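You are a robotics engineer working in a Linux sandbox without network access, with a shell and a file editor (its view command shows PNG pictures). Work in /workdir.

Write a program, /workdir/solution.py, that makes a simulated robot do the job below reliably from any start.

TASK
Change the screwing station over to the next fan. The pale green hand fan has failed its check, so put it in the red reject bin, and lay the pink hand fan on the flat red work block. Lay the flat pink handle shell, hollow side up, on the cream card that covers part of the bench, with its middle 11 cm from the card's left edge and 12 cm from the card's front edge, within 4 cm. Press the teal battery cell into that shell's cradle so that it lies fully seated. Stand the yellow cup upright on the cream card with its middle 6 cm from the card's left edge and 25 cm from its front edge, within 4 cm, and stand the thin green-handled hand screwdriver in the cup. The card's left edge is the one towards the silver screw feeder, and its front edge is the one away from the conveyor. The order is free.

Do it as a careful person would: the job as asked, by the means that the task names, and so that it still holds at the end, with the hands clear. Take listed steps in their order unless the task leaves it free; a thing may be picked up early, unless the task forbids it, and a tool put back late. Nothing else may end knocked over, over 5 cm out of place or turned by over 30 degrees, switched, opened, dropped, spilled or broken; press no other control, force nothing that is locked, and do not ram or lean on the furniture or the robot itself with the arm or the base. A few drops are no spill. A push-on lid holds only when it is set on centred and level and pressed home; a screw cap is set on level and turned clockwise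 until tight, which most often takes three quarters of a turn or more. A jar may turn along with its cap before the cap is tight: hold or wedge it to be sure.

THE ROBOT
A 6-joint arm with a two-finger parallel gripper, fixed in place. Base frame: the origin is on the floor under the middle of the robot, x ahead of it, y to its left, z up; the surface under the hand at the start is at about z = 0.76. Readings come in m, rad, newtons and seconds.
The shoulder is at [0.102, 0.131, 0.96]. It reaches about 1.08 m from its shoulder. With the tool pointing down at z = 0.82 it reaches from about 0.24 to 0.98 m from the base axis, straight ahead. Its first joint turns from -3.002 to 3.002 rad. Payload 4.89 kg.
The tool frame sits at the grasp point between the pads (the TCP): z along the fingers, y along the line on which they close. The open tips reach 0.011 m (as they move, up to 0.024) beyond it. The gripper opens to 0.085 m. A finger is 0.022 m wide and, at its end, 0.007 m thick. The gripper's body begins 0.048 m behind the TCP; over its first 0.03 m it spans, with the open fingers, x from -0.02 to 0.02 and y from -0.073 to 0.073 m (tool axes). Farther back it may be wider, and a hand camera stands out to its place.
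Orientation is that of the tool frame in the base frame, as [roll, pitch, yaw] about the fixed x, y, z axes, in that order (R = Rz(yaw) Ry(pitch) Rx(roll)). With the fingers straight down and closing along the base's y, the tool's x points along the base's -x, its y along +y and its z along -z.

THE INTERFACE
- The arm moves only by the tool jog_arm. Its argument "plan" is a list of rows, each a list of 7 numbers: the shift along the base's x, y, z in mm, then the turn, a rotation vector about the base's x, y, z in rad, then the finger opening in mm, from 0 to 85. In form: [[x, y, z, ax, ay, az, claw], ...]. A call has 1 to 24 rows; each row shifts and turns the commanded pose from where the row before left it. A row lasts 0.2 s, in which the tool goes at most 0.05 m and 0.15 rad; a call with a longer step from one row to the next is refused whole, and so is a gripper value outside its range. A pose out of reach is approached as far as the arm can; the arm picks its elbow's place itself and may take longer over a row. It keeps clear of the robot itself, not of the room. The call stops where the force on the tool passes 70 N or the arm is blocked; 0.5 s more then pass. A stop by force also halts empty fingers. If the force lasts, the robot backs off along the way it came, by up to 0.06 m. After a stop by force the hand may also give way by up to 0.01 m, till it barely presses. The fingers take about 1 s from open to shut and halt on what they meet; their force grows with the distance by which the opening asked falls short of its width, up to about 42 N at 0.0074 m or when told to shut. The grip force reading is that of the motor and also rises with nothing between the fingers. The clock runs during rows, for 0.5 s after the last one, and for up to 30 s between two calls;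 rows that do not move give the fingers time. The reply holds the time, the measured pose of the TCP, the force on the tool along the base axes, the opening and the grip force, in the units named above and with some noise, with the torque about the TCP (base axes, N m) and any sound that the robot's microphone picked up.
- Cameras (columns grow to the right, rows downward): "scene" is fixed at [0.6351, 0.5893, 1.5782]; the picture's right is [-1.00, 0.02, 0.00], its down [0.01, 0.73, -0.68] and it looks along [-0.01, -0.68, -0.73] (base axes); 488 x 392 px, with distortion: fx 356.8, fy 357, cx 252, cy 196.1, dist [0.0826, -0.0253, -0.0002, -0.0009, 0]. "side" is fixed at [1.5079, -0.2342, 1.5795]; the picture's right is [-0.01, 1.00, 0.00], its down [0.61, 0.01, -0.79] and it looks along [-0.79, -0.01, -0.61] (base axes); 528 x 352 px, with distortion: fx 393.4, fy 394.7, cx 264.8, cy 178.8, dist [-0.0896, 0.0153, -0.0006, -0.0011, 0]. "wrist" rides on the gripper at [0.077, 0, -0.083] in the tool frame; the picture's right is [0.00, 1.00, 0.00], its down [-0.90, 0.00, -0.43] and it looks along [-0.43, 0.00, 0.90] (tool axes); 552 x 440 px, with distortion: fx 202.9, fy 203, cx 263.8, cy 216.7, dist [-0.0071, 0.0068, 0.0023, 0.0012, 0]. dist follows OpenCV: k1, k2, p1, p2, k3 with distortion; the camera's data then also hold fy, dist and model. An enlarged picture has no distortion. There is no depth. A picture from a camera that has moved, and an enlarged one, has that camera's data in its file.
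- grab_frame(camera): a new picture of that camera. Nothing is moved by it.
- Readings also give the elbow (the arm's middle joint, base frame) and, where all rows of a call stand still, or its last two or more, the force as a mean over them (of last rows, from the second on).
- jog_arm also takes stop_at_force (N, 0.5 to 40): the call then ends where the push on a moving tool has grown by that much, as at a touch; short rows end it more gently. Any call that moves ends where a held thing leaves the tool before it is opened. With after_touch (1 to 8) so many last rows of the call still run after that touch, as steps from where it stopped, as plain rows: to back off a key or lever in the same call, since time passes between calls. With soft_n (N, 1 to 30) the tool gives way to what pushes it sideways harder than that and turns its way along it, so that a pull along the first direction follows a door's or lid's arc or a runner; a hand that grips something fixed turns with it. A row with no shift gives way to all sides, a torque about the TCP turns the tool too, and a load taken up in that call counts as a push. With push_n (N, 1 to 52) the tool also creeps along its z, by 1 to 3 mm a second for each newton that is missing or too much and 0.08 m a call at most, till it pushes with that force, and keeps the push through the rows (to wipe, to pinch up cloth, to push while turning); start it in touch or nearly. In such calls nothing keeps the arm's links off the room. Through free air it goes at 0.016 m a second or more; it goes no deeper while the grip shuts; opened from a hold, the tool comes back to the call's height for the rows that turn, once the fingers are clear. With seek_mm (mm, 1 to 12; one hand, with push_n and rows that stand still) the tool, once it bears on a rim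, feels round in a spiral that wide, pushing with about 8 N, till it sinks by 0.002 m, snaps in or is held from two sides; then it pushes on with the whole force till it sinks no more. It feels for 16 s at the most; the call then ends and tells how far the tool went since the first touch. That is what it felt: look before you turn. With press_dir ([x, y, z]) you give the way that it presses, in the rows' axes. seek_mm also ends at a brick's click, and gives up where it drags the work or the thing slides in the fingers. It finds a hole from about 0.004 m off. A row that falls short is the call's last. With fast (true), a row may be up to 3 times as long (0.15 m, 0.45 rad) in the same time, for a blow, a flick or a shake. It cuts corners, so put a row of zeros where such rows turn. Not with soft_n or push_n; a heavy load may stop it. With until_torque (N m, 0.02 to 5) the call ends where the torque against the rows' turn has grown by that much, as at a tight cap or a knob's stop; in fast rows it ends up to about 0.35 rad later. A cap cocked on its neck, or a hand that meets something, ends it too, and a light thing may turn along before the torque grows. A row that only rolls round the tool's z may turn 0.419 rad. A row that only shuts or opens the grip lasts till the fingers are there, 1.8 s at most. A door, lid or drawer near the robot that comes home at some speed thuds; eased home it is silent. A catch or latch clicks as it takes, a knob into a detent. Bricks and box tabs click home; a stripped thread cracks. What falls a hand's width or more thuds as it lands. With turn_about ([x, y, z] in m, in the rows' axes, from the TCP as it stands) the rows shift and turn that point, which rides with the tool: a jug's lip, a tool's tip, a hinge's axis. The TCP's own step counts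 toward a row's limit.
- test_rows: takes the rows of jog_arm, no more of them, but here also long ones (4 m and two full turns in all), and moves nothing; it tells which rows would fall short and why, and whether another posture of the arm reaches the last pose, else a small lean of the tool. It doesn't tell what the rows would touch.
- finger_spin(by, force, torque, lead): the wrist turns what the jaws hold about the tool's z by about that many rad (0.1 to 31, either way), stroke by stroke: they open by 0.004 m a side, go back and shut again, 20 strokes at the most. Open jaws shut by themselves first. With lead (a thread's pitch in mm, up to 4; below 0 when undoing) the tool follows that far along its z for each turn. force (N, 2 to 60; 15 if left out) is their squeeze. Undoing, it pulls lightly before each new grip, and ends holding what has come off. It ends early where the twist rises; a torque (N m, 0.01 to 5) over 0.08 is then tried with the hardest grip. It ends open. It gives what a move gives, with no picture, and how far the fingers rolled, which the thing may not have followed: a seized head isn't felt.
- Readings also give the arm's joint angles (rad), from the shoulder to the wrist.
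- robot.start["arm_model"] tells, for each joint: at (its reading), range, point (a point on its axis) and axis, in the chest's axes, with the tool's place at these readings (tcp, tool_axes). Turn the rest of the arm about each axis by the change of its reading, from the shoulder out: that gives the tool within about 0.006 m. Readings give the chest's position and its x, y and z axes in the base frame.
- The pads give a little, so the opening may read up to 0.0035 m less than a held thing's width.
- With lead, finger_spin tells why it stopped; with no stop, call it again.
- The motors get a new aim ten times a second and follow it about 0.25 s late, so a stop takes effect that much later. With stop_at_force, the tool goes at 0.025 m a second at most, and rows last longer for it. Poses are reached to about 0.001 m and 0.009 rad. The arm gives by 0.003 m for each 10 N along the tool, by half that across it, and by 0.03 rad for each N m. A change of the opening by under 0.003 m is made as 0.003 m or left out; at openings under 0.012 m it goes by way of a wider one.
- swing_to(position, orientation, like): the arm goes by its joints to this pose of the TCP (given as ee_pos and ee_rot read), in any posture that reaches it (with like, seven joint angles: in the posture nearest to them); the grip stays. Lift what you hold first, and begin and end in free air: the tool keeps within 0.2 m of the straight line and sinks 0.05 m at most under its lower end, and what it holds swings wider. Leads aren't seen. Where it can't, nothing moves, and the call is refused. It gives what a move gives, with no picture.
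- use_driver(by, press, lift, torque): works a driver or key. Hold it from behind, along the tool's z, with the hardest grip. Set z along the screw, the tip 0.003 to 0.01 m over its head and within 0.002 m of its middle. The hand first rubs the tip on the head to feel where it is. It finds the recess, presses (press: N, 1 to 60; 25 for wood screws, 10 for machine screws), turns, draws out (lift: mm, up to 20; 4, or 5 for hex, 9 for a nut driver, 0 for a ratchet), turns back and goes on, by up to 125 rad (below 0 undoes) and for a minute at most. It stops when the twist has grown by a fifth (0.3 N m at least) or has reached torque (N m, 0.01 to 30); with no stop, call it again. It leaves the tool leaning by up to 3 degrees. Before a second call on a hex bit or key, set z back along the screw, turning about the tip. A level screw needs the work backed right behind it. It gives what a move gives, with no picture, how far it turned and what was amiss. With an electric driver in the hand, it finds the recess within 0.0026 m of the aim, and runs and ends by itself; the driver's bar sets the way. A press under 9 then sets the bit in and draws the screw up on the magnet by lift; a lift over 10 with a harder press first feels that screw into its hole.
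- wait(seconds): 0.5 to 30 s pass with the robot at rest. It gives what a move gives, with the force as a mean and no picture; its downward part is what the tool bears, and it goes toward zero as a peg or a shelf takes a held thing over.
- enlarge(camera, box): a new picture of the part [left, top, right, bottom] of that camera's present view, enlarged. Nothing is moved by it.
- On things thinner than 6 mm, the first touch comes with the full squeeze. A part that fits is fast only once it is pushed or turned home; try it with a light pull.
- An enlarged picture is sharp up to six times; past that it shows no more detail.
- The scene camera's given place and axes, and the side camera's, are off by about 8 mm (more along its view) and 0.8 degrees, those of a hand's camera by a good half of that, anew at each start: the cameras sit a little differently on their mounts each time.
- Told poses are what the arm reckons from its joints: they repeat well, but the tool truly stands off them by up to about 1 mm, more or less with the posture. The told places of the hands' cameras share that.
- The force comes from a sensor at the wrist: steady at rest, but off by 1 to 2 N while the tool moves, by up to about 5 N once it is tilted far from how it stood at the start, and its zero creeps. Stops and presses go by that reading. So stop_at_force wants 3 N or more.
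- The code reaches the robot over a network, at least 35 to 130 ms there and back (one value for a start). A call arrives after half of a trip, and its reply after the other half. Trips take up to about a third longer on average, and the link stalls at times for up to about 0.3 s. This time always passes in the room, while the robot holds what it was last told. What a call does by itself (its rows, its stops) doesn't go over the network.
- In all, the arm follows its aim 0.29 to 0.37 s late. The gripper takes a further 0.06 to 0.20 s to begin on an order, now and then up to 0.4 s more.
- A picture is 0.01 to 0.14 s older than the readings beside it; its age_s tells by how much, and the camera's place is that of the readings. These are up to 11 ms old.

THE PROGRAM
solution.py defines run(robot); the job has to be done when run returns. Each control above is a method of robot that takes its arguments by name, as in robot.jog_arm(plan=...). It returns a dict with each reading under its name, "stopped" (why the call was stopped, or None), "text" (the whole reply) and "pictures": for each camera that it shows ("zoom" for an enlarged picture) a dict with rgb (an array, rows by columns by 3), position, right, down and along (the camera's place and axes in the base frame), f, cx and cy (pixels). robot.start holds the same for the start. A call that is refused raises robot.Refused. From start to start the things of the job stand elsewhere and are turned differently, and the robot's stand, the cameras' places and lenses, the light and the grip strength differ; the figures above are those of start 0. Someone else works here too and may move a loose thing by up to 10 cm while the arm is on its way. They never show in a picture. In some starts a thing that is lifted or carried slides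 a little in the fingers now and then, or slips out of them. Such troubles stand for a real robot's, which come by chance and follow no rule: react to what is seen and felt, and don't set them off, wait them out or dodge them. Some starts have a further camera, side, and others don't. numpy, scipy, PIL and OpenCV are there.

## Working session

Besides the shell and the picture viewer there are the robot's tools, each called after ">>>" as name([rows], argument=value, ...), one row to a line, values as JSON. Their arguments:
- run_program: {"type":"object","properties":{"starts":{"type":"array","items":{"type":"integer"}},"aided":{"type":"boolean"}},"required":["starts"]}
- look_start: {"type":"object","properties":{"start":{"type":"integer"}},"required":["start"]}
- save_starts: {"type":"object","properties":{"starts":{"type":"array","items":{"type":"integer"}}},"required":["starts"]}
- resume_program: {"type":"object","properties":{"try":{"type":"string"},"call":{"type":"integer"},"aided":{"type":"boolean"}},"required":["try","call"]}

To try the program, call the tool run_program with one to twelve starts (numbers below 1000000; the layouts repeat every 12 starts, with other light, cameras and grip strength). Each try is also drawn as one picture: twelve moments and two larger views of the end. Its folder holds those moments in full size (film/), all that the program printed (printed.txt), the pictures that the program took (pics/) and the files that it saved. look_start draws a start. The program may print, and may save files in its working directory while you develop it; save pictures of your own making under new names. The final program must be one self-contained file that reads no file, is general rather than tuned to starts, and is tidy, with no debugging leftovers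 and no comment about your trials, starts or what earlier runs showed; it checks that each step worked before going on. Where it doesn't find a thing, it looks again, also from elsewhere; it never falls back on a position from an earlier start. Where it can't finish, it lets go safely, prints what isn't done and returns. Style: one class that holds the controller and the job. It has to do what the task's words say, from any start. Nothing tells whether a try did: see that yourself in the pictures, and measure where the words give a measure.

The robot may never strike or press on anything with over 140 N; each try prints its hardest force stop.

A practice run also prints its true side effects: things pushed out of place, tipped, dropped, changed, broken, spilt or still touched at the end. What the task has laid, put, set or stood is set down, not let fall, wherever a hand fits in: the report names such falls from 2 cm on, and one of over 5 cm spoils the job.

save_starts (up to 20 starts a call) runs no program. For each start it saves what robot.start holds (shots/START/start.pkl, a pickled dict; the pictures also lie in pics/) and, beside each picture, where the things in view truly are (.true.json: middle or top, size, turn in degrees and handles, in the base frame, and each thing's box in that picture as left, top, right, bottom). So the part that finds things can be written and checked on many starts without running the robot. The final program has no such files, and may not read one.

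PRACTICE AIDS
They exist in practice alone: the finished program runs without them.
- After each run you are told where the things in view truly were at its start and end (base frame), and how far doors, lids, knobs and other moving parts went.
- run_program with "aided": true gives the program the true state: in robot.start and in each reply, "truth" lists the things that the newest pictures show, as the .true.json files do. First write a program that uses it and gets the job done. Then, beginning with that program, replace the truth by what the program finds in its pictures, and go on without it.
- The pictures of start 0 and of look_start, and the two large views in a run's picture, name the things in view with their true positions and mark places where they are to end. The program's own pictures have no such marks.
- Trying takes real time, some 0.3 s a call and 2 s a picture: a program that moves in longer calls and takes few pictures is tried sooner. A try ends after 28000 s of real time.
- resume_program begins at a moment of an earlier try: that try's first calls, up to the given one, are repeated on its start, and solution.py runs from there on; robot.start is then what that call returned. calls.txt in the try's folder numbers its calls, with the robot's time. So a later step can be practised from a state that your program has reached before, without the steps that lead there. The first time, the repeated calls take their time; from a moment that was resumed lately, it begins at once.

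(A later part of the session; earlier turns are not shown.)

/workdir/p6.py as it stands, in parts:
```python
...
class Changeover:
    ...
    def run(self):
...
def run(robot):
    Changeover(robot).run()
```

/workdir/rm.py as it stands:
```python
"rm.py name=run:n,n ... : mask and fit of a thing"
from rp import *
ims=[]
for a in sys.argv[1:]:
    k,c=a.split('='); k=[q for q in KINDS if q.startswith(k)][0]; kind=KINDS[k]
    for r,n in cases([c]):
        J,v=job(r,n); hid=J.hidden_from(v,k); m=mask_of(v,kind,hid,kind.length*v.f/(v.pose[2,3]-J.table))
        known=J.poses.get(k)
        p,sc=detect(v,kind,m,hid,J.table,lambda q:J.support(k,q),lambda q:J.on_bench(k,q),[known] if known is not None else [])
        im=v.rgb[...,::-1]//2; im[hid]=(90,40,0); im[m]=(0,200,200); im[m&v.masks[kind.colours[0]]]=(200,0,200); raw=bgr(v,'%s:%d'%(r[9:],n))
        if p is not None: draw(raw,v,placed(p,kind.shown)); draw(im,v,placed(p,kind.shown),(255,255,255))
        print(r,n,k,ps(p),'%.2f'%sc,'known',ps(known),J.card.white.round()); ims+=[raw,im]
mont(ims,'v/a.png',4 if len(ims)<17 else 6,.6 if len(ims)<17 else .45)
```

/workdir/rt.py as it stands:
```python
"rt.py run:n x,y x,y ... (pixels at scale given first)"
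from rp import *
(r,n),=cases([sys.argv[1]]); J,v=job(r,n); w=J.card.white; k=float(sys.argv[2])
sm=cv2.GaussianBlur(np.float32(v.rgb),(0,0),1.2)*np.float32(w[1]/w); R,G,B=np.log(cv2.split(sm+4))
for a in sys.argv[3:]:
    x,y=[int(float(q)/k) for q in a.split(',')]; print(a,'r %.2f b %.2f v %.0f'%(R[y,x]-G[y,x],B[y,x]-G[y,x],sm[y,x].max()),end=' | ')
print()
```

```bash
cd /workdir && cat > n.sh <<'E'
#!/bin/sh
# n.sh run.start from to [exclude-regex]
awk -v a=$2 -v b=$3 '$1>=a && $1<=b' runs/$(echo $1 | sed 's/\./_start/')/notes.txt | grep -vE "${4:-  see |plan}" | sed -E 's/ +/ /g; s/stopped in row ([0-9]+).*/STOP\1/; s/.stop_at_force.: //' | cut -c1-170
E
chmod +x n.sh; ./n.sh 008.39 131 139; echo; ./n.sh 008.42 76 88; echo;  ./n.sh 008.42 156 162; echo; ./n.sh 008.47 135 140; echo; ./n.sh 008.45 64 68; grep -h 'held green' runs/008_start44/notes.txt | awk '{printf "%s:%s ", $2, $10}'
```

```text
131 274.1 jog 16 [0.7243, -0.4796, 1.0768] F [-1.4, 0.4, -2.4] g 0.0 0.0101 36.0 
131 274.1 held screwdriver [0.723, -0.48, 1.017] 81.0 23 [-55.6 0.4 22. ] 
132 274.1 SEE cup False (0.7336 -0.4803 0.7611 y-48.4 p-0 t0) 0.97 kept
132 274.1 locate cup
133 280.1 jog 24 [0.7294, -0.4791, 1.0509] F [-0.3, -0.5, -1.2] g 0.0 0.0101 36.1 
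133 280.1 held screwdriver [0.721, -0.533, 1.026] 158.0 84 [-55.8 0.6 21.9] 
134 284.6 jog 19 [0.7331, -0.4791, 1.0303] F [0.2, -0.5, -0.1] g 0.0 0.0101 35.4 
134 284.6 held screwdriver [0.773, -0.519, 1.008] -135.0 90 [-56.5 -0.1 22.2] 
135 284.6 SEE cup True (0.7337 -0.4805 0.7611 y-47.8 p-0 t0) 0.98 d0.3
136 286.6 jog 24 [0.734, -0.4799, 1.0293] F [0.0, -0.8, 0.1] g 0.0 0.0 26.5 STOP4
136 286.6 HEARD thud, thud, thud
136 286.6 held screwdriver [0.737, -0.648, 0.767] -42.0 91 [-125.6 -109.9 263.1] SLID [ -69.1 -109.8 240.9]
136 286.6 TROUBLE the screwdriver slipped out of the fingers
137 288.3 jog 5 [0.7339, -0.4798, 1.0691] F [0.2, -0.6, -0.5] g 0.0 0.0 25.9 
137 288.3 truth screwdriver [0.738, -0.651, 0.765] -59.0 90 
138 291.4 jog 6 [0.7743, -0.4238, 1.031] F [0.0, -0.6, -0.5] g 85.0 0.0853 0.0 

 76 150.7 jog 20 [0.3185, -0.33, 0.9197] F [0.0, 0.1, 0.5] g 85.0 0.0853 0.0 
 77 150.7 SEE shell True (0.3183 -0.3295 0.7611 y83.0 p-0 t0) 0.98 d0.5
 77 150.7 is_done shell False
 77 150.7 pick shell
 78 153.8 jog 8 [0.3183, -0.3293, 0.855] F [0.2, -0.1, 0.4] g 85.0 0.0853 0.0 
 79 153.8 SEE shell True (0.3187 -0.3287 0.7611 y83.1 p-0 t0) 0.96 d1.0
 80 157.0 jog 5 [0.3185, -0.3285, 0.8161] F [0.7, 0.4, -0.3] g 54.0 0.0543 0.1 
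 80 157.0 truth shell [0.386, -0.329, 0.766] 79.0 0 MOVED 67
 81 157.9 jog 1 [0.3184, -0.3284, 0.8161] F [0.7, 0.4, -0.2] g 54.0 0.0543 0.0 
 81 157.9 truth shell [0.409, -0.329, 0.766] 76.0 0 MOVED 23
 82 160.0 jog 7 {4.5} [0.3193, -0.3289, 0.785] F [-0.2, 0.2, 0.4] g 54.0 0.0543 0.1 
 83 161.3 jog 1 [0.3193, -0.329, 0.785] F [0.1, 0.4, 0.6] g 34.0 0.0343 0.2 
 84 162.7 jog 1 [0.3193, -0.329, 0.785] F [0.0, 0.4, 0.4] g 54.0 0.0543 0.1 
 84 162.7 TROUBLE the fingers did not close on it as they should
 85 164.4 jog 5 [0.3191, -0.3288, 0.8252] F [0.6, -0.3, -0.2] g 54.0 0.0543 0.0 
 85 164.4 locate shell
 86 166.7 jog 8 [0.3186, -0.3294, 0.9192] F [0.5, 0.4, 0.4] g 85.0 0.0853 0.1 
 87 166.7 SEE shell True (0.4084 -0.3309 0.7611 y76.5 p-0 t0) 0.96 d89.7
 88 168.9 jog 6 [0.4087, -0.33, 0.9195] F [0.0, 0.2, -0.1] g 85.0 0.0853 0.0 

156 305.6 jog 14 [0.7258, -0.5202, 1.0765] F [1.3, -0.6, 1.4] g 0.0 0.0099 24.5 
156 305.6 held screwdriver [0.724, -0.52, 1.017] 89.0 24 [-55.4 -0.2 21.8] 
157 305.6 SEE cup False (0.7652 -0.5212 0.7611 y-0.8 p-0 t0) 0.97 kept
157 305.6 locate cup
158 311.4 jog 24 [0.7444, -0.5154, 1.0484] F [1.5, 0.0, 0.2] g 0.0 0.0099 25.2 
158 311.4 held screwdriver [0.745, -0.57, 1.027] 171.0 89 [-54.5 -0.1 21.6] 
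159 315.4 jog 16 [0.7544, -0.5132, 1.0305] F [0.7, 0.8, 0.5] g 0.0 0.0099 25.1 
159 315.4 held screwdriver [0.794, -0.553, 1.011] -135.0 93 [-55.2 -0.2 22. ] 
160 315.4 SEE cup True (0.7651 -0.5212 0.7611 y-1.8 p-0 t0) 0.97 d0.1
161 318.0 jog 24 [0.7575, -0.5137, 1.0291] F [0.8, 0.0, 0.6] g 0.0 0.0 19.7 STOP8
161 318.0 HEARD thud
161 318.0 truth cup [0.765, -0.522, 0.811] -82.0 0 
161 318.0 held screwdriver [0.781, -0.541, 0.843] 97.0 156 [-17.2 -11.9 188.4] SLID [ 38. -11.7 166.4]
161 318.0 TROUBLE the screwdriver slipped out of the fingers
162 319.7 jog 5 [0.7578, -0.5133, 1.0687] F [0.2, 0.0, 0.1] g 0.0 0.0 20.7 
162 319.7 truth screwdriver [0.788, -0.524, 0.842] 100.0 154 MOVED 18

135 288.3 jog 1 [0.6765, -0.1672, 0.815] F [0.3, 0.0, -0.2] g 24.0 0.0239 0.0 
136 290.4 jog 7 {4.5} [0.6767, -0.1674, 0.7857] F [0.4, -0.6, -0.1] g 24.0 0.0239 0.1 
137 292.0 jog 1 [0.6767, -0.1674, 0.7857] F [0.5, -0.6, -0.2] g 0.0 0.0101 36.7 
138 293.8 jog 5 [0.6765, -0.1673, 0.826] F [0.2, 0.1, -0.6] g 0.0 0.0088 36.7 
138 293.8 held screwdriver [0.716, -0.207, 0.803] -136.0 90 [-55.9 0.9 23.2] 
138 293.8 put
139 297.5 jog 24 [0.7036, -0.2638, 0.9131] F [0.5, -0.4, -0.2] g 0.0 0.0 30.0 STOP15
139 297.5 HEARD thud, thud
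139 297.5 held screwdriver [0.733, -0.311, 0.764] 5.0 90 [-45.4 -17.6 151.5] SLID [ 10.5 -18.5 128.3]
139 297.5 TROUBLE the screwdriver slipped out of the fingers
140 299.3 jog 5 [0.7034, -0.2644, 0.9525] F [0.5, -0.6, -0.5] g 0.0 0.0 29.5 
140 299.3 locate screwdriver

 64 132.6 jog 7 {4.5} [0.6431, -0.4381, 0.803] F [0.4, 0.2, 0.8] g 38.0 0.0376 0.1 
 65 134.0 jog 1 [0.643, -0.4381, 0.8032] F [0.0, -0.1, 1.3] g 12.0 0.0239 31.1 
 66 135.7 jog 5 [0.643, -0.4387, 0.8421] F [0.7, 0.0, -1.2] g 12.0 0.0239 30.7 
 66 135.7 held pink fan [0.65, -0.45, 0.823] -57.0 4 [-13.4 -0.1 19. ] 
 66 135.7 put
 67 138.1 jog 20 [0.7135, -0.3779, 0.9188] F [0.3, 0.1, -0.3] g 12.0 0.0115 0.0 STOP8
 67 138.1 held pink fan [0.684, -0.421, 0.784] -55.0 4 [-15.8 -48.5 135.3] SLID [ -2.4 -48.4 116.3]
 67 138.1 TROUBLE the pink fan slipped out of the fingers
 68 139.8 jog 5 [0.7133, -0.3779, 0.9583] F [0.2, -0.1, -0.3] g 12.0 0.0115 0.0 
 68 139.8 locate pink fan
159.6:0 165.4:6 166.8:6 171.1:5 174.1:3 176.0:4 180.7:0 185.8:1 192.1:0 197.0:2 203.5:2 208.7:2 214.7:3 225.6:3 231.2:6 234.3:6 236.3:7 241.0:3 245.8:3 252.2:2 257.0:3 263.2:2 268.2:2 274.3:2 287.1:5 291.5:5 293.6:3 301.4:3 604.8:2 610.6:10 611.9:10 616.3:9 618.9:9 620.7:12 625.3:7 630.1:8 636.2:7 641.0:7 646.8:7 651.4:7 657.2:11 667.9:19 673.5:22 676.7:23 678.6:23 683.1:19 687.7:19 693.5:19 698.4:19 704.1:19 708.8:19 714.6:25 727.3:26 731.7:26 735.1:3 742.1:3 
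```

```bash
cd /workdir && ./n.sh 008.36 87 112 'truth|held'; echo; ./n.sh 008.37 74 90 'truth|held'; echo; ./n.sh 008.37 156 163 'truth|held|jog'; echo; ./n.sh 008.41 78 100 'truth|held|jog'; echo;  ./n.sh 008.45 112 134 'truth|held|jog'
```

```text
 87 171.4 jog 5 [0.6002, -0.193, 0.8285] F [0.0, 2.0, -1.3] g 8.0 0.0176 35.0 
 87 171.4 put
 87 171.4 plan battery grip (0.6002 -0.1930 0.8285 y133.3 p-0 t180) 6.5 put (0.6272 -0.4469 0.7902 y135.2 p-0 t180) thing (0.6272 -0.4469 0.7622 y135.2 p-0 t0) 0.0s
 88 175.9 jog 19 [0.691, -0.51, 0.8599] F [-0.6, 1.6, -0.9] g 8.0 0.0176 35.1 
 89 175.9 SEE shell True (0.6388 -0.4586 0.7602 y-45.0 p-0 t0) 0.94 d1.5
 89 175.9 plan battery grip (0.6910 -0.5100 0.8599 y135.4 p0 t180) 6.5 put (0.6282 -0.4480 0.7902 y135.0 p-0 t180) thing (0.6282 -0.4480 0.7622 y135.0 p-0 t0) 0.0s
 90 178.5 jog 8 [0.6283, -0.4486, 0.8282] F [0.3, 1.2, -0.4] g 8.0 0.0176 35.2 
 91 178.5 load battery False [0. 0. 0.] 0.0 0.89 0.95
 92 181.8 jog 21 {4.5} [0.6286, -0.4479, 0.7933] F [-0.1, 2.2, 0.2] g 8.0 0.0176 34.9 STOP11
 92 181.8 let_go
 93 183.0 jog 1 [0.6286, -0.4479, 0.7937] F [0.2, 2.0, 0.4] g 32.0 0.0324 0.1 
 94 184.7 jog 5 [0.6281, -0.4476, 0.8333] F [0.3, 1.2, -0.8] g 32.0 0.0324 0.0 
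 94 184.7 locate battery
 95 186.5 jog 6 [0.6287, -0.4479, 0.9233] F [0.0, 1.6, -0.5] g 85.0 0.0852 0.0 
 96 186.5 SEE battery True (0.6272 -0.4529 0.7602 y135.2 p-0 t0) 0.87 d7.3
 96 186.5 is_done battery False
 96 186.5 pick battery
 96 186.5 TROUBLE there is no clear way to bring it there
 97 188.6 jog 5 [0.6283, -0.4478, 0.9631] F [0.0, 1.4, -0.5] g 85.0 0.0852 0.0 
 97 188.6 locate battery
 98 190.2 jog 5 [0.6278, -0.4535, 0.9238] F [0.2, 0.9, -0.7] g 85.0 0.0852 0.0 
 99 190.2 SEE battery True (0.6275 -0.4532 0.7602 y135.2 p-0 t0) 0.88 d0.4
 99 190.2 is_done battery False
 99 190.2 pick battery
 99 190.2 TROUBLE there is no clear way to bring it there
100 192.3 jog 5 [0.6276, -0.453, 0.9639] F [-0.1, 1.2, -0.8] g 85.0 0.0852 0.0 
100 192.3 locate battery
101 194.0 jog 5 [0.6276, -0.4533, 0.924] F [0.5, 1.6, 0.2] g 85.0 0.0852 0.2 
102 194.0 SEE battery True (0.6273 -0.4529 0.7602 y135.2 p-0 t0) 0.88 d0.4
102 194.0 is_done battery False
102 194.0 pick battery
102 194.0 TROUBLE there is no clear way to bring it there
103 196.1 jog 5 [0.6273, -0.4532, 0.964] F [0.2, 0.5, -0.2] g 85.0 0.0852 0.1 
103 196.1 locate battery
104 197.7 jog 5 [0.6276, -0.4535, 0.9232] F [0.1, 1.0, 0.1] g 85.0 0.0852 0.1 
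105 197.7 SEE battery True (0.6272 -0.4531 0.7602 y135.1 p-0 t0) 0.88 d0.2
105 197.7 is_done battery False
105 197.7 locate cup
106 202.2 jog 17 [0.6791, -0.0286, 1.0308] F [-0.4, 0.9, -0.9] g 85.0 0.0852 0.0 
107 202.2 SEE cup True (0.6780 -0.0312 0.7602 y-1.9 p-0 t0) 0.97 d2.1
107 202.2 is_done cup False
107 202.2 pick cup
107 202.2 plan cup grip (0.6780 -0.0312 0.8505 y168.1 p-0 t180) 1.4 put (0.7644 -0.5142 0.8505 y125.0 p-0 t180) thing (0.7644 -0.5142 0.7602 y-45.0 p-0 t0) 1.1s
108 206.3 jog 7 [0.6784, -0.0316, 0.92] F [0.1, 1.8, 0.3] g 85.0 0.0852 0.1 
109 206.3 SEE cup True (0.6781 -0.0310 0.7602 y-4.0 p-0 t0) 0.98 d0.2
109 206.3 plan cup grip (0.6781 -0.0310 0.8505 y166.0 p-0 t180) 1.4 put (0.7644 -0.5142 0.8505 y125.0 p-0 t180) thing (0.7644 -0.5142 0.7602 y-45.0 p-0 t0) 1.3s
110 210.4 jog 4 [0.6778, -0.0314, 0.9004] F [0.7, 2.0, 0.3] g 85.0 0.0852 0.0 
111 211.2 jog 1 [0.6778, -0.0315, 0.9008] F [0.4, 1.9, 0.5] g 85.0 0.0852 0.0 
112 214.1 jog 7 {4.5} [0.678, -0.0307, 0.8501] F [0.3, 0.9, 0.1] g 85.0 0.0852 0.1 

 74 152.5 load pink fan False [0. 0. 0.] 0.0 0.70 0.79
 74 152.5 plan pink fan grip (0.8324 -0.1832 0.9328 y137.6 p0 t180) 1.3 put (0.8328 -0.1837 0.8394 y137.7 p-0 t180) thing (0.8432 -0.1932 0.7996 y-42.3 p-0 t0) 0.0s
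 75 155.2 jog 8 [0.8996, -0.2449, 0.9791] F [-0.5, 0.5, -1.4] g 12.0 0.0239 37.0 
 76 155.2 SEE block True (0.8511 -0.2115 0.7606 y47.6 p-0 t0) 0.94 d0.3
 76 155.2 plan pink fan grip (0.8996 -0.2449 0.9791 y137.6 p1 t179) 1.3 put (0.8328 -0.1840 0.8394 y137.6 p-0 t180) thing (0.8432 -0.1934 0.7996 y-42.4 p-0 t0) 0.0s
 77 158.0 jog 8 [0.833, -0.1833, 0.9349] F [-0.4, -0.1, -1.0] g 12.0 0.0239 36.7 
 78 158.0 load pink fan False [0. 0. 0.] 0.0 0.72 0.80
 79 162.6 jog 21 {4.5} [0.8331, -0.1844, 0.8524] F [-0.3, -0.5, -0.7] g 12.0 0.0239 36.8 STOP6
 80 164.8 jog 7 [0.8328, -0.1842, 0.9323] F [-0.7, 0.0, -1.2] g 12.0 0.0239 37.0 
 81 164.8 load pink fan False [0. 0. 0.] 0.0 0.73 0.82
 81 164.8 plan pink fan grip (0.8328 -0.1842 0.9323 y137.6 p-0 t180) 1.3 put (0.8328 -0.1840 0.8394 y137.6 p-0 t180) thing (0.8432 -0.1934 0.7996 y-42.4 p-0 t0) 0.0s
 82 167.7 jog 8 [0.899, -0.2449, 0.9794] F [-0.5, 0.2, -1.5] g 12.0 0.0239 36.7 
 83 167.7 SEE block True (0.8512 -0.2112 0.7606 y47.6 p-0 t0) 0.95 d0.3
 83 167.7 plan pink fan grip (0.8990 -0.2449 0.9794 y137.5 p1 t179) 1.3 put (0.8330 -0.1837 0.8394 y137.6 p-0 t180) thing (0.8433 -0.1932 0.7996 y-42.4 p-0 t0) 0.0s
 84 170.6 jog 8 [0.8334, -0.1838, 0.9349] F [-0.6, -0.3, -0.8] g 12.0 0.0239 36.2 
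 85 170.6 load pink fan False [0. 0. 0.] 0.0 0.73 0.82
 86 175.2 jog 21 {4.5} [0.8331, -0.1834, 0.8526] F [-0.6, 0.1, -0.7] g 12.0 0.0239 36.5 STOP6
 87 177.6 jog 7 [0.8331, -0.1834, 0.9325] F [-1.1, 0.1, -1.8] g 12.0 0.0239 36.8 
 88 177.6 load pink fan False [0. 0. 0.] 0.0 0.72 0.80
 88 177.6 TROUBLE it did not come to rest where it should
 89 179.7 jog 5 [0.833, -0.1832, 0.9726] F [-0.3, -0.6, -1.6] g 12.0 0.0239 36.8 
 89 179.7 put
 89 179.7 plan pink fan grip (0.8330 -0.1832 0.9726 y137.8 p-0 t180) 1.3 put (0.6839 -0.4767 0.8004 y120.0 p-0 t180) thing (0.6909 -0.4888 0.7606 y-60.0 p-0 t0) 0.0s
 90 184.6 jog 20 [0.6841, -0.4768, 0.8397] F [-0.7, 0.1, -1.4] g 12.0 0.0239 37.0 

157 308.2 locate battery
159 312.1 SEE battery True (0.6273 -0.4617 0.7606 y15.4 p-0 t0) 0.91 d5.5
159 312.1 is_done battery False
159 312.1 pick battery
159 312.1 TROUBLE there is no clear way to bring it there
160 314.5 locate battery
162 316.4 SEE battery True (0.6275 -0.4619 0.7606 y15.2 p-0 t0) 0.91 d0.3
162 316.4 see shell True (0.6399 -0.4580 0.7606 y15.4 p-0 t0) 0.96 d4.8
162 316.4 press_battery

 79 175.7 SEE shell True (0.6307 -0.4566 0.7601 y-164.6 p-0 t0) 0.93 d1.9
 79 175.7 is_done shell True
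 79 175.7 locate battery
 81 179.3 SEE battery True (0.5978 -0.1940 0.7601 y132.8 p-0 t0) 0.95 d0.6
 81 179.3 see screwdriver True (0.6032 -0.1637 0.7601 y132.9 p-0 t0) 0.89 d110.3
 81 179.3 is_done battery False
 81 179.3 pick battery
 81 179.3 plan battery grip (0.5978 -0.1940 0.7881 y132.8 p-0 t180) 6.6 put (0.6451 -0.4526 0.7901 y-164.6 p-0 t180) thing (0.6451 -0.4526 0.7621 y-164.6 p-0 t0) 0.0s
 83 181.9 SEE battery True (0.5985 -0.1936 0.7601 y132.8 p-0 t0) 0.95 d0.8
 83 181.9 TROUBLE there is no clear way to bring it there
 84 184.1 locate battery
 86 186.1 SEE battery True (0.5979 -0.1942 0.7601 y132.8 p-0 t0) 0.94 d0.8
 86 186.1 is_done battery False
 86 186.1 pick battery
 86 186.1 plan battery grip (0.5979 -0.1942 0.7881 y132.8 p-0 t180) 6.5 put (0.6451 -0.4526 0.7901 y-164.6 p-0 t180) thing (0.6451 -0.4526 0.7621 y-164.6 p-0 t0) 0.0s
 88 188.7 SEE battery True (0.5985 -0.1935 0.7601 y132.8 p-0 t0) 0.94 d0.9
 88 188.7 TROUBLE there is no clear way to bring it there
 89 191.0 locate battery
 91 193.0 SEE battery True (0.5980 -0.1939 0.7601 y132.8 p-0 t0) 0.95 d0.6
 91 193.0 is_done battery False
 91 193.0 pick battery
 91 193.0 plan battery grip (0.5980 -0.1939 0.7881 y132.8 p-0 t180) 6.9 put (0.6451 -0.4526 0.7901 y-164.6 p-0 t180) thing (0.6451 -0.4526 0.7621 y-164.6 p-0 t0) 0.0s
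 93 195.6 SEE battery True (0.5985 -0.1937 0.7601 y132.8 p-0 t0) 0.94 d0.6
 93 195.6 TROUBLE there is no clear way to bring it there
 94 197.8 locate battery
 96 199.8 SEE battery True (0.5978 -0.1939 0.7601 y132.8 p-0 t0) 0.95 d0.8
 96 199.8 is_done battery False
 96 199.8 pick battery
 96 199.8 plan battery grip (0.5978 -0.1939 0.7881 y132.8 p-0 t180) 6.6 put (0.6451 -0.4526 0.7901 y-164.6 p-0 t180) thing (0.6451 -0.4526 0.7621 y-164.6 p-0 t0) 0.0s
 98 202.4 SEE battery True (0.5982 -0.1936 0.7601 y132.8 p-0 t0) 0.95 d0.5
 98 202.4 plan battery grip (0.5982 -0.1936 0.7881 y132.8 p-0 t180) 6.9 put (0.6451 -0.4526 0.7901 y-164.6 p-0 t180) thing (0.6451 -0.4526 0.7621 y-164.6 p-0 t0) 0.0s

113 222.0 put
113 222.0 plan battery grip (0.5647 -0.1594 0.8286 y133.2 p0 t180) 6.8 put (0.6095 -0.4376 0.7907 y135.0 p-0 t180) thing (0.6095 -0.4376 0.7627 y135.0 p-0 t0) 0.0s
115 226.6 SEE shell True (0.5998 -0.4275 0.7607 y135.1 p-0 t0) 0.96 d1.0
115 226.6 plan battery grip (0.6524 -0.4801 0.8611 y135.1 p-0 t180) 6.8 put (0.6104 -0.4381 0.7907 y135.1 p-0 t180) thing (0.6104 -0.4381 0.7627 y135.1 p-0 t0) 0.0s
117 229.2 load battery False [0. 0. 0.] 0.0 0.76 0.79
118 233.0 let_go
120 235.9 locate battery
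122 237.9 SEE battery True (0.6150 -0.4369 0.7607 y135.1 p-0 t0) 0.88 d4.9
122 237.9 is_done battery False
122 237.9 pick battery
122 237.9 TROUBLE there is no clear way to bring it there
123 240.1 locate battery
125 241.9 SEE battery True (0.6152 -0.4370 0.7607 y135.2 p-0 t0) 0.89 d0.3
125 241.9 is_done battery False
125 241.9 pick battery
125 241.9 TROUBLE there is no clear way to bring it there
126 244.1 locate battery
128 245.9 SEE battery True (0.6153 -0.4372 0.7607 y135.1 p-0 t0) 0.89 d0.2
128 245.9 is_done battery False
128 245.9 pick battery
128 245.9 TROUBLE there is no clear way to bring it there
129 248.1 locate battery
131 249.8 SEE battery True (0.6154 -0.4371 0.7607 y135.1 p-0 t0) 0.88 d0.1
131 249.8 is_done battery False
131 249.8 locate cup
133 254.1 SEE cup True (0.7102 -0.0499 0.7607 y-2.2 p-0 t0) 0.97 d0.2
133 254.1 is_done cup False
133 254.1 pick cup
133 254.1 plan cup grip (0.7102 -0.0499 0.8510 y167.8 p-0 t180) 1.4 put (0.7269 -0.4817 0.8510 y125.0 p-0 t180) thing (0.7269 -0.4817 0.7607 y-45.0 p-0 t0) 1.2s
```

```bash
cd /workdir && export OMP_NUM_THREADS=1; ./n.sh 008.44 5 72 'truth|held|jog|plan' | grep -E 'bin|locate|table' | head -30;  ./n.sh 008.39 138 150 'truth|held|jog|plan'; python rp.py 4 .6 008.39:132,139 008.42:157,164 008.44:$(awk '/SEE bin/{print $1}' runs/008_start44/notes.txt | head -4 | paste -sd,)
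```

```text
 10 19.2 locate feeder
 14 27.3 locate bin
 31 66.6 see bin True (0.8938 0.2719 0.7607 y-101.1 p-0 t0) 0.81
 33 68.8 SEE bin False (0.8938 0.2719 0.7607 y-101.1 p-0 t0) 0.81 kept
 34 68.8 see bin True (0.8941 0.2722 0.7607 y-100.9 p-0 t0) 0.68
 36 71.8 SEE bin False (0.8941 0.2722 0.7607 y-100.9 p-0 t0) 0.68 kept
 37 71.8 see bin True (0.8937 0.2723 0.7607 y-100.9 p-0 t0) 0.62
 39 75.1 SEE bin False (0.8937 0.2723 0.7607 y-100.9 p-0 t0) 0.62 kept
 63 136.3 see bin True (0.8939 0.2721 0.7607 y-100.9 p-0 t0) 0.61
 65 138.8 SEE bin True (0.8949 0.2727 0.7607 y-100.8 p-0 t0) 0.64 d1.2
 65 138.8 table 0.7607 marks (0.6071 -0.4226 0.7607 y-45.0 p-0 t0) (0.7344 -0.4792 0.7607 y-45.0 p-0 t0) [0.4384062 0.59750521]
 65 138.8 locate green fan
141 293.9 find_at_cup False 0.00 [ 0.016 -0.042 0.169]
141 293.9 locate screwdriver
```

View /workdir/v/a.png

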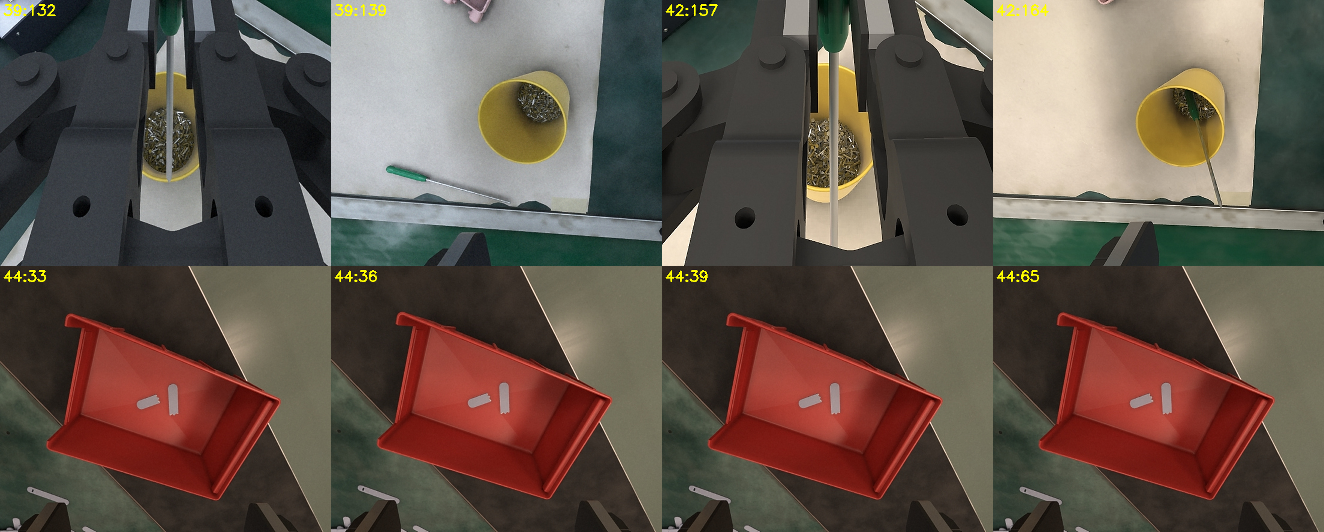

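```bash
cd /workdir && export OMP_NUM_THREADS=1; ./n.sh 008.37 57 74 'plan|  see '; python rm.py bin=008.44:33 screw=008.39:143 screw=008.41:81 pink=008.37:58,60 shell=008.36:96
```

```text
 57 118.6 jog 16 [0.9363, 0.0921, 0.9645] F [-0.2, 0.2, -0.1] g 85.0 0.0851 0.0 
 58 118.6 SEE green fan True (0.9579 0.1235 0.7606 y-114.3 p-0 t0) 0.86 d18.6
 58 118.6 is_done green fan True
 58 118.6 locate pink fan
 59 124.9 jog 24 [0.6826, -0.5228, 0.9645] F [-0.7, 0.2, 0.2] g 85.0 0.0851 0.0 
 60 124.9 SEE pink fan True (0.6885 -0.4853 0.7606 y-57.0 p-0 t0) 0.94 d4.5
 60 124.9 is_done pink fan False
 60 124.9 pick pink fan
 61 127.7 jog 7 [0.6811, -0.4733, 0.8698] F [-0.2, -0.1, 0.1] g 85.0 0.0851 0.0 
 62 127.7 SEE pink fan True (0.6909 -0.4888 0.7606 y-57.5 p-0 t0) 0.92 d4.3
 63 130.9 jog 5 [0.6832, -0.477, 0.8304] F [-0.9, -0.1, 0.2] g 38.0 0.0376 0.0 
 64 132.0 jog 1 [0.6832, -0.477, 0.8305] F [-0.9, 0.0, 0.3] g 38.0 0.0376 0.0 
 65 134.2 jog 7 {4.5} [0.6836, -0.4772, 0.8008] F [-0.8, 0.1, 0.0] g 38.0 0.0376 0.1 
 66 135.9 jog 1 [0.6835, -0.4772, 0.8012] F [-1.0, 0.2, 1.3] g 12.0 0.0239 36.5 
 66 135.9 truth pink fan [0.687, -0.484, 0.784] -58.0 4 
 67 137.8 jog 5 [0.6832, -0.4769, 0.8388] F [-0.5, -0.3, -1.8] g 12.0 0.0239 37.0 
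 67 137.8 held pink fan [0.685, -0.482, 0.8] -58.0 3 [-5.4 -1.3 38.8] 
 67 137.8 put
 68 142.7 jog 20 [0.8989, -0.2426, 0.9797] F [-0.5, 0.2, -1.2] g 12.0 0.0239 36.4 
 68 142.7 held pink fan [0.903, -0.247, 0.941] -42.0 4 [-5.2 -0.8 38.8] 
 69 142.7 SEE block True (0.8511 -0.2112 0.7606 y47.7 p-0 t0) 0.95 d2.0
 70 145.7 jog 8 [0.8328, -0.1842, 0.9343] F [-0.4, 0.1, -1.3] g 12.0 0.0239 37.3 
 70 145.7 held pink fan [0.836, -0.188, 0.895] -42.0 3 [-5. -0.7 39.3] 
 71 145.7 load pink fan False [0. 0. 0.] 0.0 0.73 0.82
 72 150.2 jog 21 {4.5} [0.8332, -0.1835, 0.8526] F [-0.9, 0.2, -1.3] g 12.0 0.0239 36.1 STOP6
 72 150.2 held pink fan [0.837, -0.188, 0.814] -42.0 3 [-5.8 -0.7 38.6] 
 73 152.5 jog 7 [0.8324, -0.1832, 0.9328] F [-0.4, -0.4, -1.9] g 12.0 0.0239 37.1 
 73 152.5 held pink fan [0.836, -0.188, 0.894] -42.0 3 [-5.9 -1.1 38.8] 
 74 152.5 load pink fan False [0. 0. 0.] 0.0 0.70 0.79
008_start44 33 bin (0.8948 0.2726 0.7607 y-100.7 p-0 t0) 0.63 known (0.8938 0.2719 0.7607 y-101.1 p-0 t0) [165. 138. 112.]
008_start39 143 screwdriver (0.7383 -0.6491 0.7605 y32.8 p-0 t0) 0.40 known None [158. 162. 165.]
008_start41 81 screwdriver (0.6771 -0.2433 0.7601 y-47.1 p-0 t0) 0.89 known (0.6810 -0.2420 0.7601 y-46.9 p-0 t0) [183. 184. 169.]
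008_start37 58 pink fan None 0.00 known (0.6875 -0.4824 0.7639 y-57.6 p-3 t3) [204. 191. 170.]
008_start37 60 pink fan (0.6885 -0.4852 0.7606 y-57.0 p-0 t0) 0.94 known (0.6875 -0.4824 0.7639 y-57.6 p-3 t3) [204. 191. 170.]
008_start36 96 shell (0.6346 -0.4601 0.7602 y-44.4 p-0 t0) 0.95 known (0.6388 -0.4586 0.7602 y-45.0 p-0 t0) [194. 182. 169.]
```

View /workdir/v/a.png

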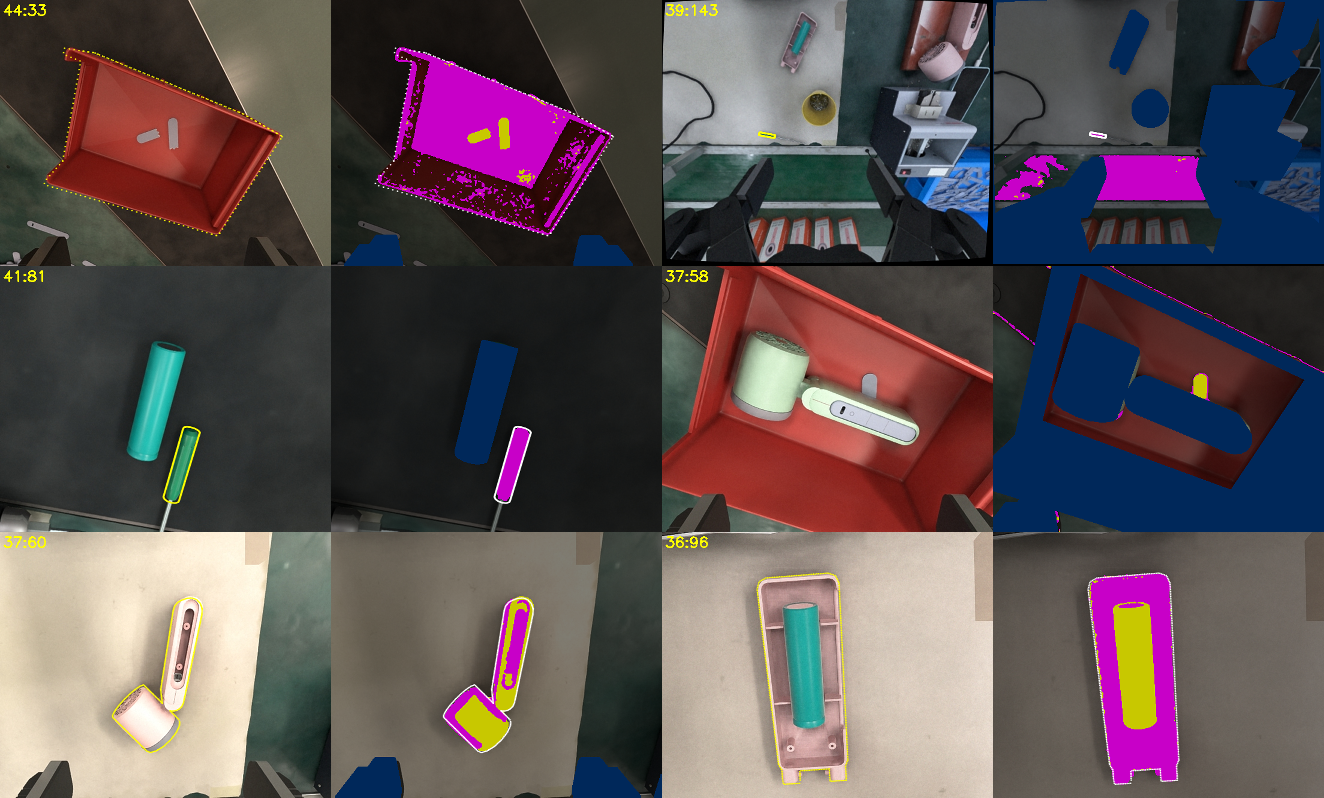

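```bash
cd /workdir && export OMP_NUM_THREADS=1
python - <<'E'
import re
for s in range(36,48):
    L=open(f'runs/008_start{s}/notes.txt').read().split('\n'); o=[]
    for a,b in zip(L,L[1:]):
        if 'held screwdriver' in b and 'jog' in a: o.append('%s:%s/%s'%(a.split()[1][:-2],re.search(r' g \S+ (\S+)',a).group(1)[3:],re.findall(r'\[([^\]]*)\]',b)[1].split()[2]))
    print(s,' '.join(o))
for s in range(36,48):
    L=open(f'runs/008_start{s}/notes.txt').read().split('\n'); i=[k for k,l in enumerate(L) if 'let_go' in l][0]
    p=[l for l in L[:i] if 'plan' in l][-1]; j=[l for l in L[:i] if 'jog' in l][-1]; h=[l for l in L[:i] if 'held' in l]
    print(s,p[p.index('put'):-5],'| z',re.search(r', ([\d.]+)\] F',j).group(1),j[j.find('row'):][:6],'tilt',[x.split(']')[1].split()[1] for x in h[-2:]],h[-1].split(']')[0].split()[-1])
E
python rt.py 008.44:33 .6 130,190 170,200 230,170 70,110 240,150 150,90; python rt.py 008.37:58 .6 130,240 30,200 290,170
```

```text
36 248:1/21.5 253:1/20.9 257:1/20.9 263:1/20.5 267:1/21. 273:1/21.8 277:1/21.4 284:1/20.9
37 389:101/21.9 395:101/21.7 399:101/21.2 402:101/21.5 409:101/21.
38 266:099/21.9 272:099/21.2 276:099/21.1 282:099/21.5 286:099/22. 292:099/21.2 296:099/21.2 303:099/21.8
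39 264:101/21.8 270:101/22. 274:101/22. 280:101/21.9 284:101/22.2
40 263:1/20.5 269:1/21.2 273:1/21.5 279:1/20.6 284:1/21.1 290:1/20.2 294:1/21.6 301:1/21.1
41 297:101/19.9 303:101/20.6 307:101/20.8 313:101/19.7 318:101/20. 324:101/20.5 329:101/21.1 336:101/20.8
42 296:099/21.1 302:099/21.1 305:099/21.8 311:099/21.6 315:099/22.
43 285:099/21.1 291:099/21.2 294:099/21.4 300:099/20.5 305:099/20.4 311:099/20.8 315:099/21.2 322:099/21.5
44 518:099/21.7 523:093/23.7 527:093/23. 533:093/23.6 537:093/22.8 543:09/23.9 547:09/23.8 555:09/23.
45 301:101/21. 306:092/22.8 310:092/22.6 316:092/22.8 320:092/22.5 326:088/22.6 331:088/22.4 338:088/22.8
46 273:099/21. 279:099/21. 283:099/21.7 289:099/20.3 294:099/20.6 300:099/21.6 304:099/20.8 311:088/23.
47 293:088/23.2 324:101/21.4 330:101/21.4 333:101/22.1 336:101/21.4 342:101/21.3
36 put (0.8259 0.1174 0.8201 y148.5 p4 t176) thing (0.8164 0.1232 0.7794 y148.5 p4 t4) | z 0.8176 row 16 tilt ['4', '3'] 0.797
37 put (0.9614 0.1318 0.8205 y-115.9 p4 t176) thing (0.9565 0.1218 0.7798 y-115.9 p4 t4) | z 0.8195 row 14 tilt ['5', '4'] 0.798
38 put (0.9674 0.2944 0.8229 y-38.2 p-6 t168) thing (0.9833 0.2911 0.7829 y-36.5 p4 t11) | z 0.8244 row 13 tilt ['14', '11'] 0.804
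39 put (0.8652 0.2669 0.8204 y-74.4 p4 t176) thing (0.8682 0.2561 0.7797 y-74.4 p4 t4) | z 0.8194 row 14 tilt ['4', '4'] 0.798
40 put (0.9316 0.1359 0.8200 y165.7 p4 t176) thing (0.9208 0.1387 0.7793 y165.7 p4 t4) | z 0.819 row 15 tilt ['4', '3'] 0.798
41 put (0.9324 0.2709 0.8199 y-32.0 p-6 t174) thing (0.9448 0.2631 0.7793 y-32.0 p4 t4) | z 0.8181 row 16 tilt ['3', '3'] 0.798
42 put (0.9723 0.1651 0.8222 y-142.2 p6 t174) thing (0.9981 0.1851 0.7803 y37.8 p4 t4) | z 0.8206 row 15 tilt ['2', '4'] 0.798
43 put (0.9668 0.1698 0.8203 y173.5 p4 t176) thing (0.9557 0.1711 0.7796 y173.5 p4 t4) | z 0.8195 row 14 tilt ['11', '4'] 0.798
44 put (0.8292 -0.1660 0.8338 y-150.0 p-8 t172) thing (0.8126 -0.1755 0.7907 y-150.0 p0 t0) | z 0.8333 row 14 tilt ['3', '3'] 0.813
45 put (0.9239 0.1918 0.8233 y-20.7 p-8 t172) thing (0.9400 0.1857 0.7799 y-20.7 p4 t4) | z 0.814 row 21 tilt ['0', '0'] 0.792
46 put (0.9765 0.0644 0.8202 y-167.9 p6 t174) thing (0.9909 0.0675 0.7796 y12.1 p4 t4) | z 0.8168 row 17 tilt ['2', '2'] 0.796
47 put (0.9734 0.1172 0.8204 y47.6 p-6 t174) thing (0.9833 0.1280 0.7798 y47.6 p4 t4) | z 0.8261 row 9: tilt ['5', '7'] 0.803
130,190 r 1.27 b -0.07 v 99 | 170,200 r 1.28 b -0.04 v 95 | 230,170 r 1.33 b -0.09 v 88 | 70,110 r 0.03 b 0.01 v 26 | 240,150 r 1.26 b -0.04 v 90 | 150,90 r 0.68 b 0.03 v 125 | 
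130,240 r 1.11 b -0.05 v 135 | 30,200 r 1.10 b -0.03 v 139 | 290,170 r 1.19 b -0.06 v 101 | 
```

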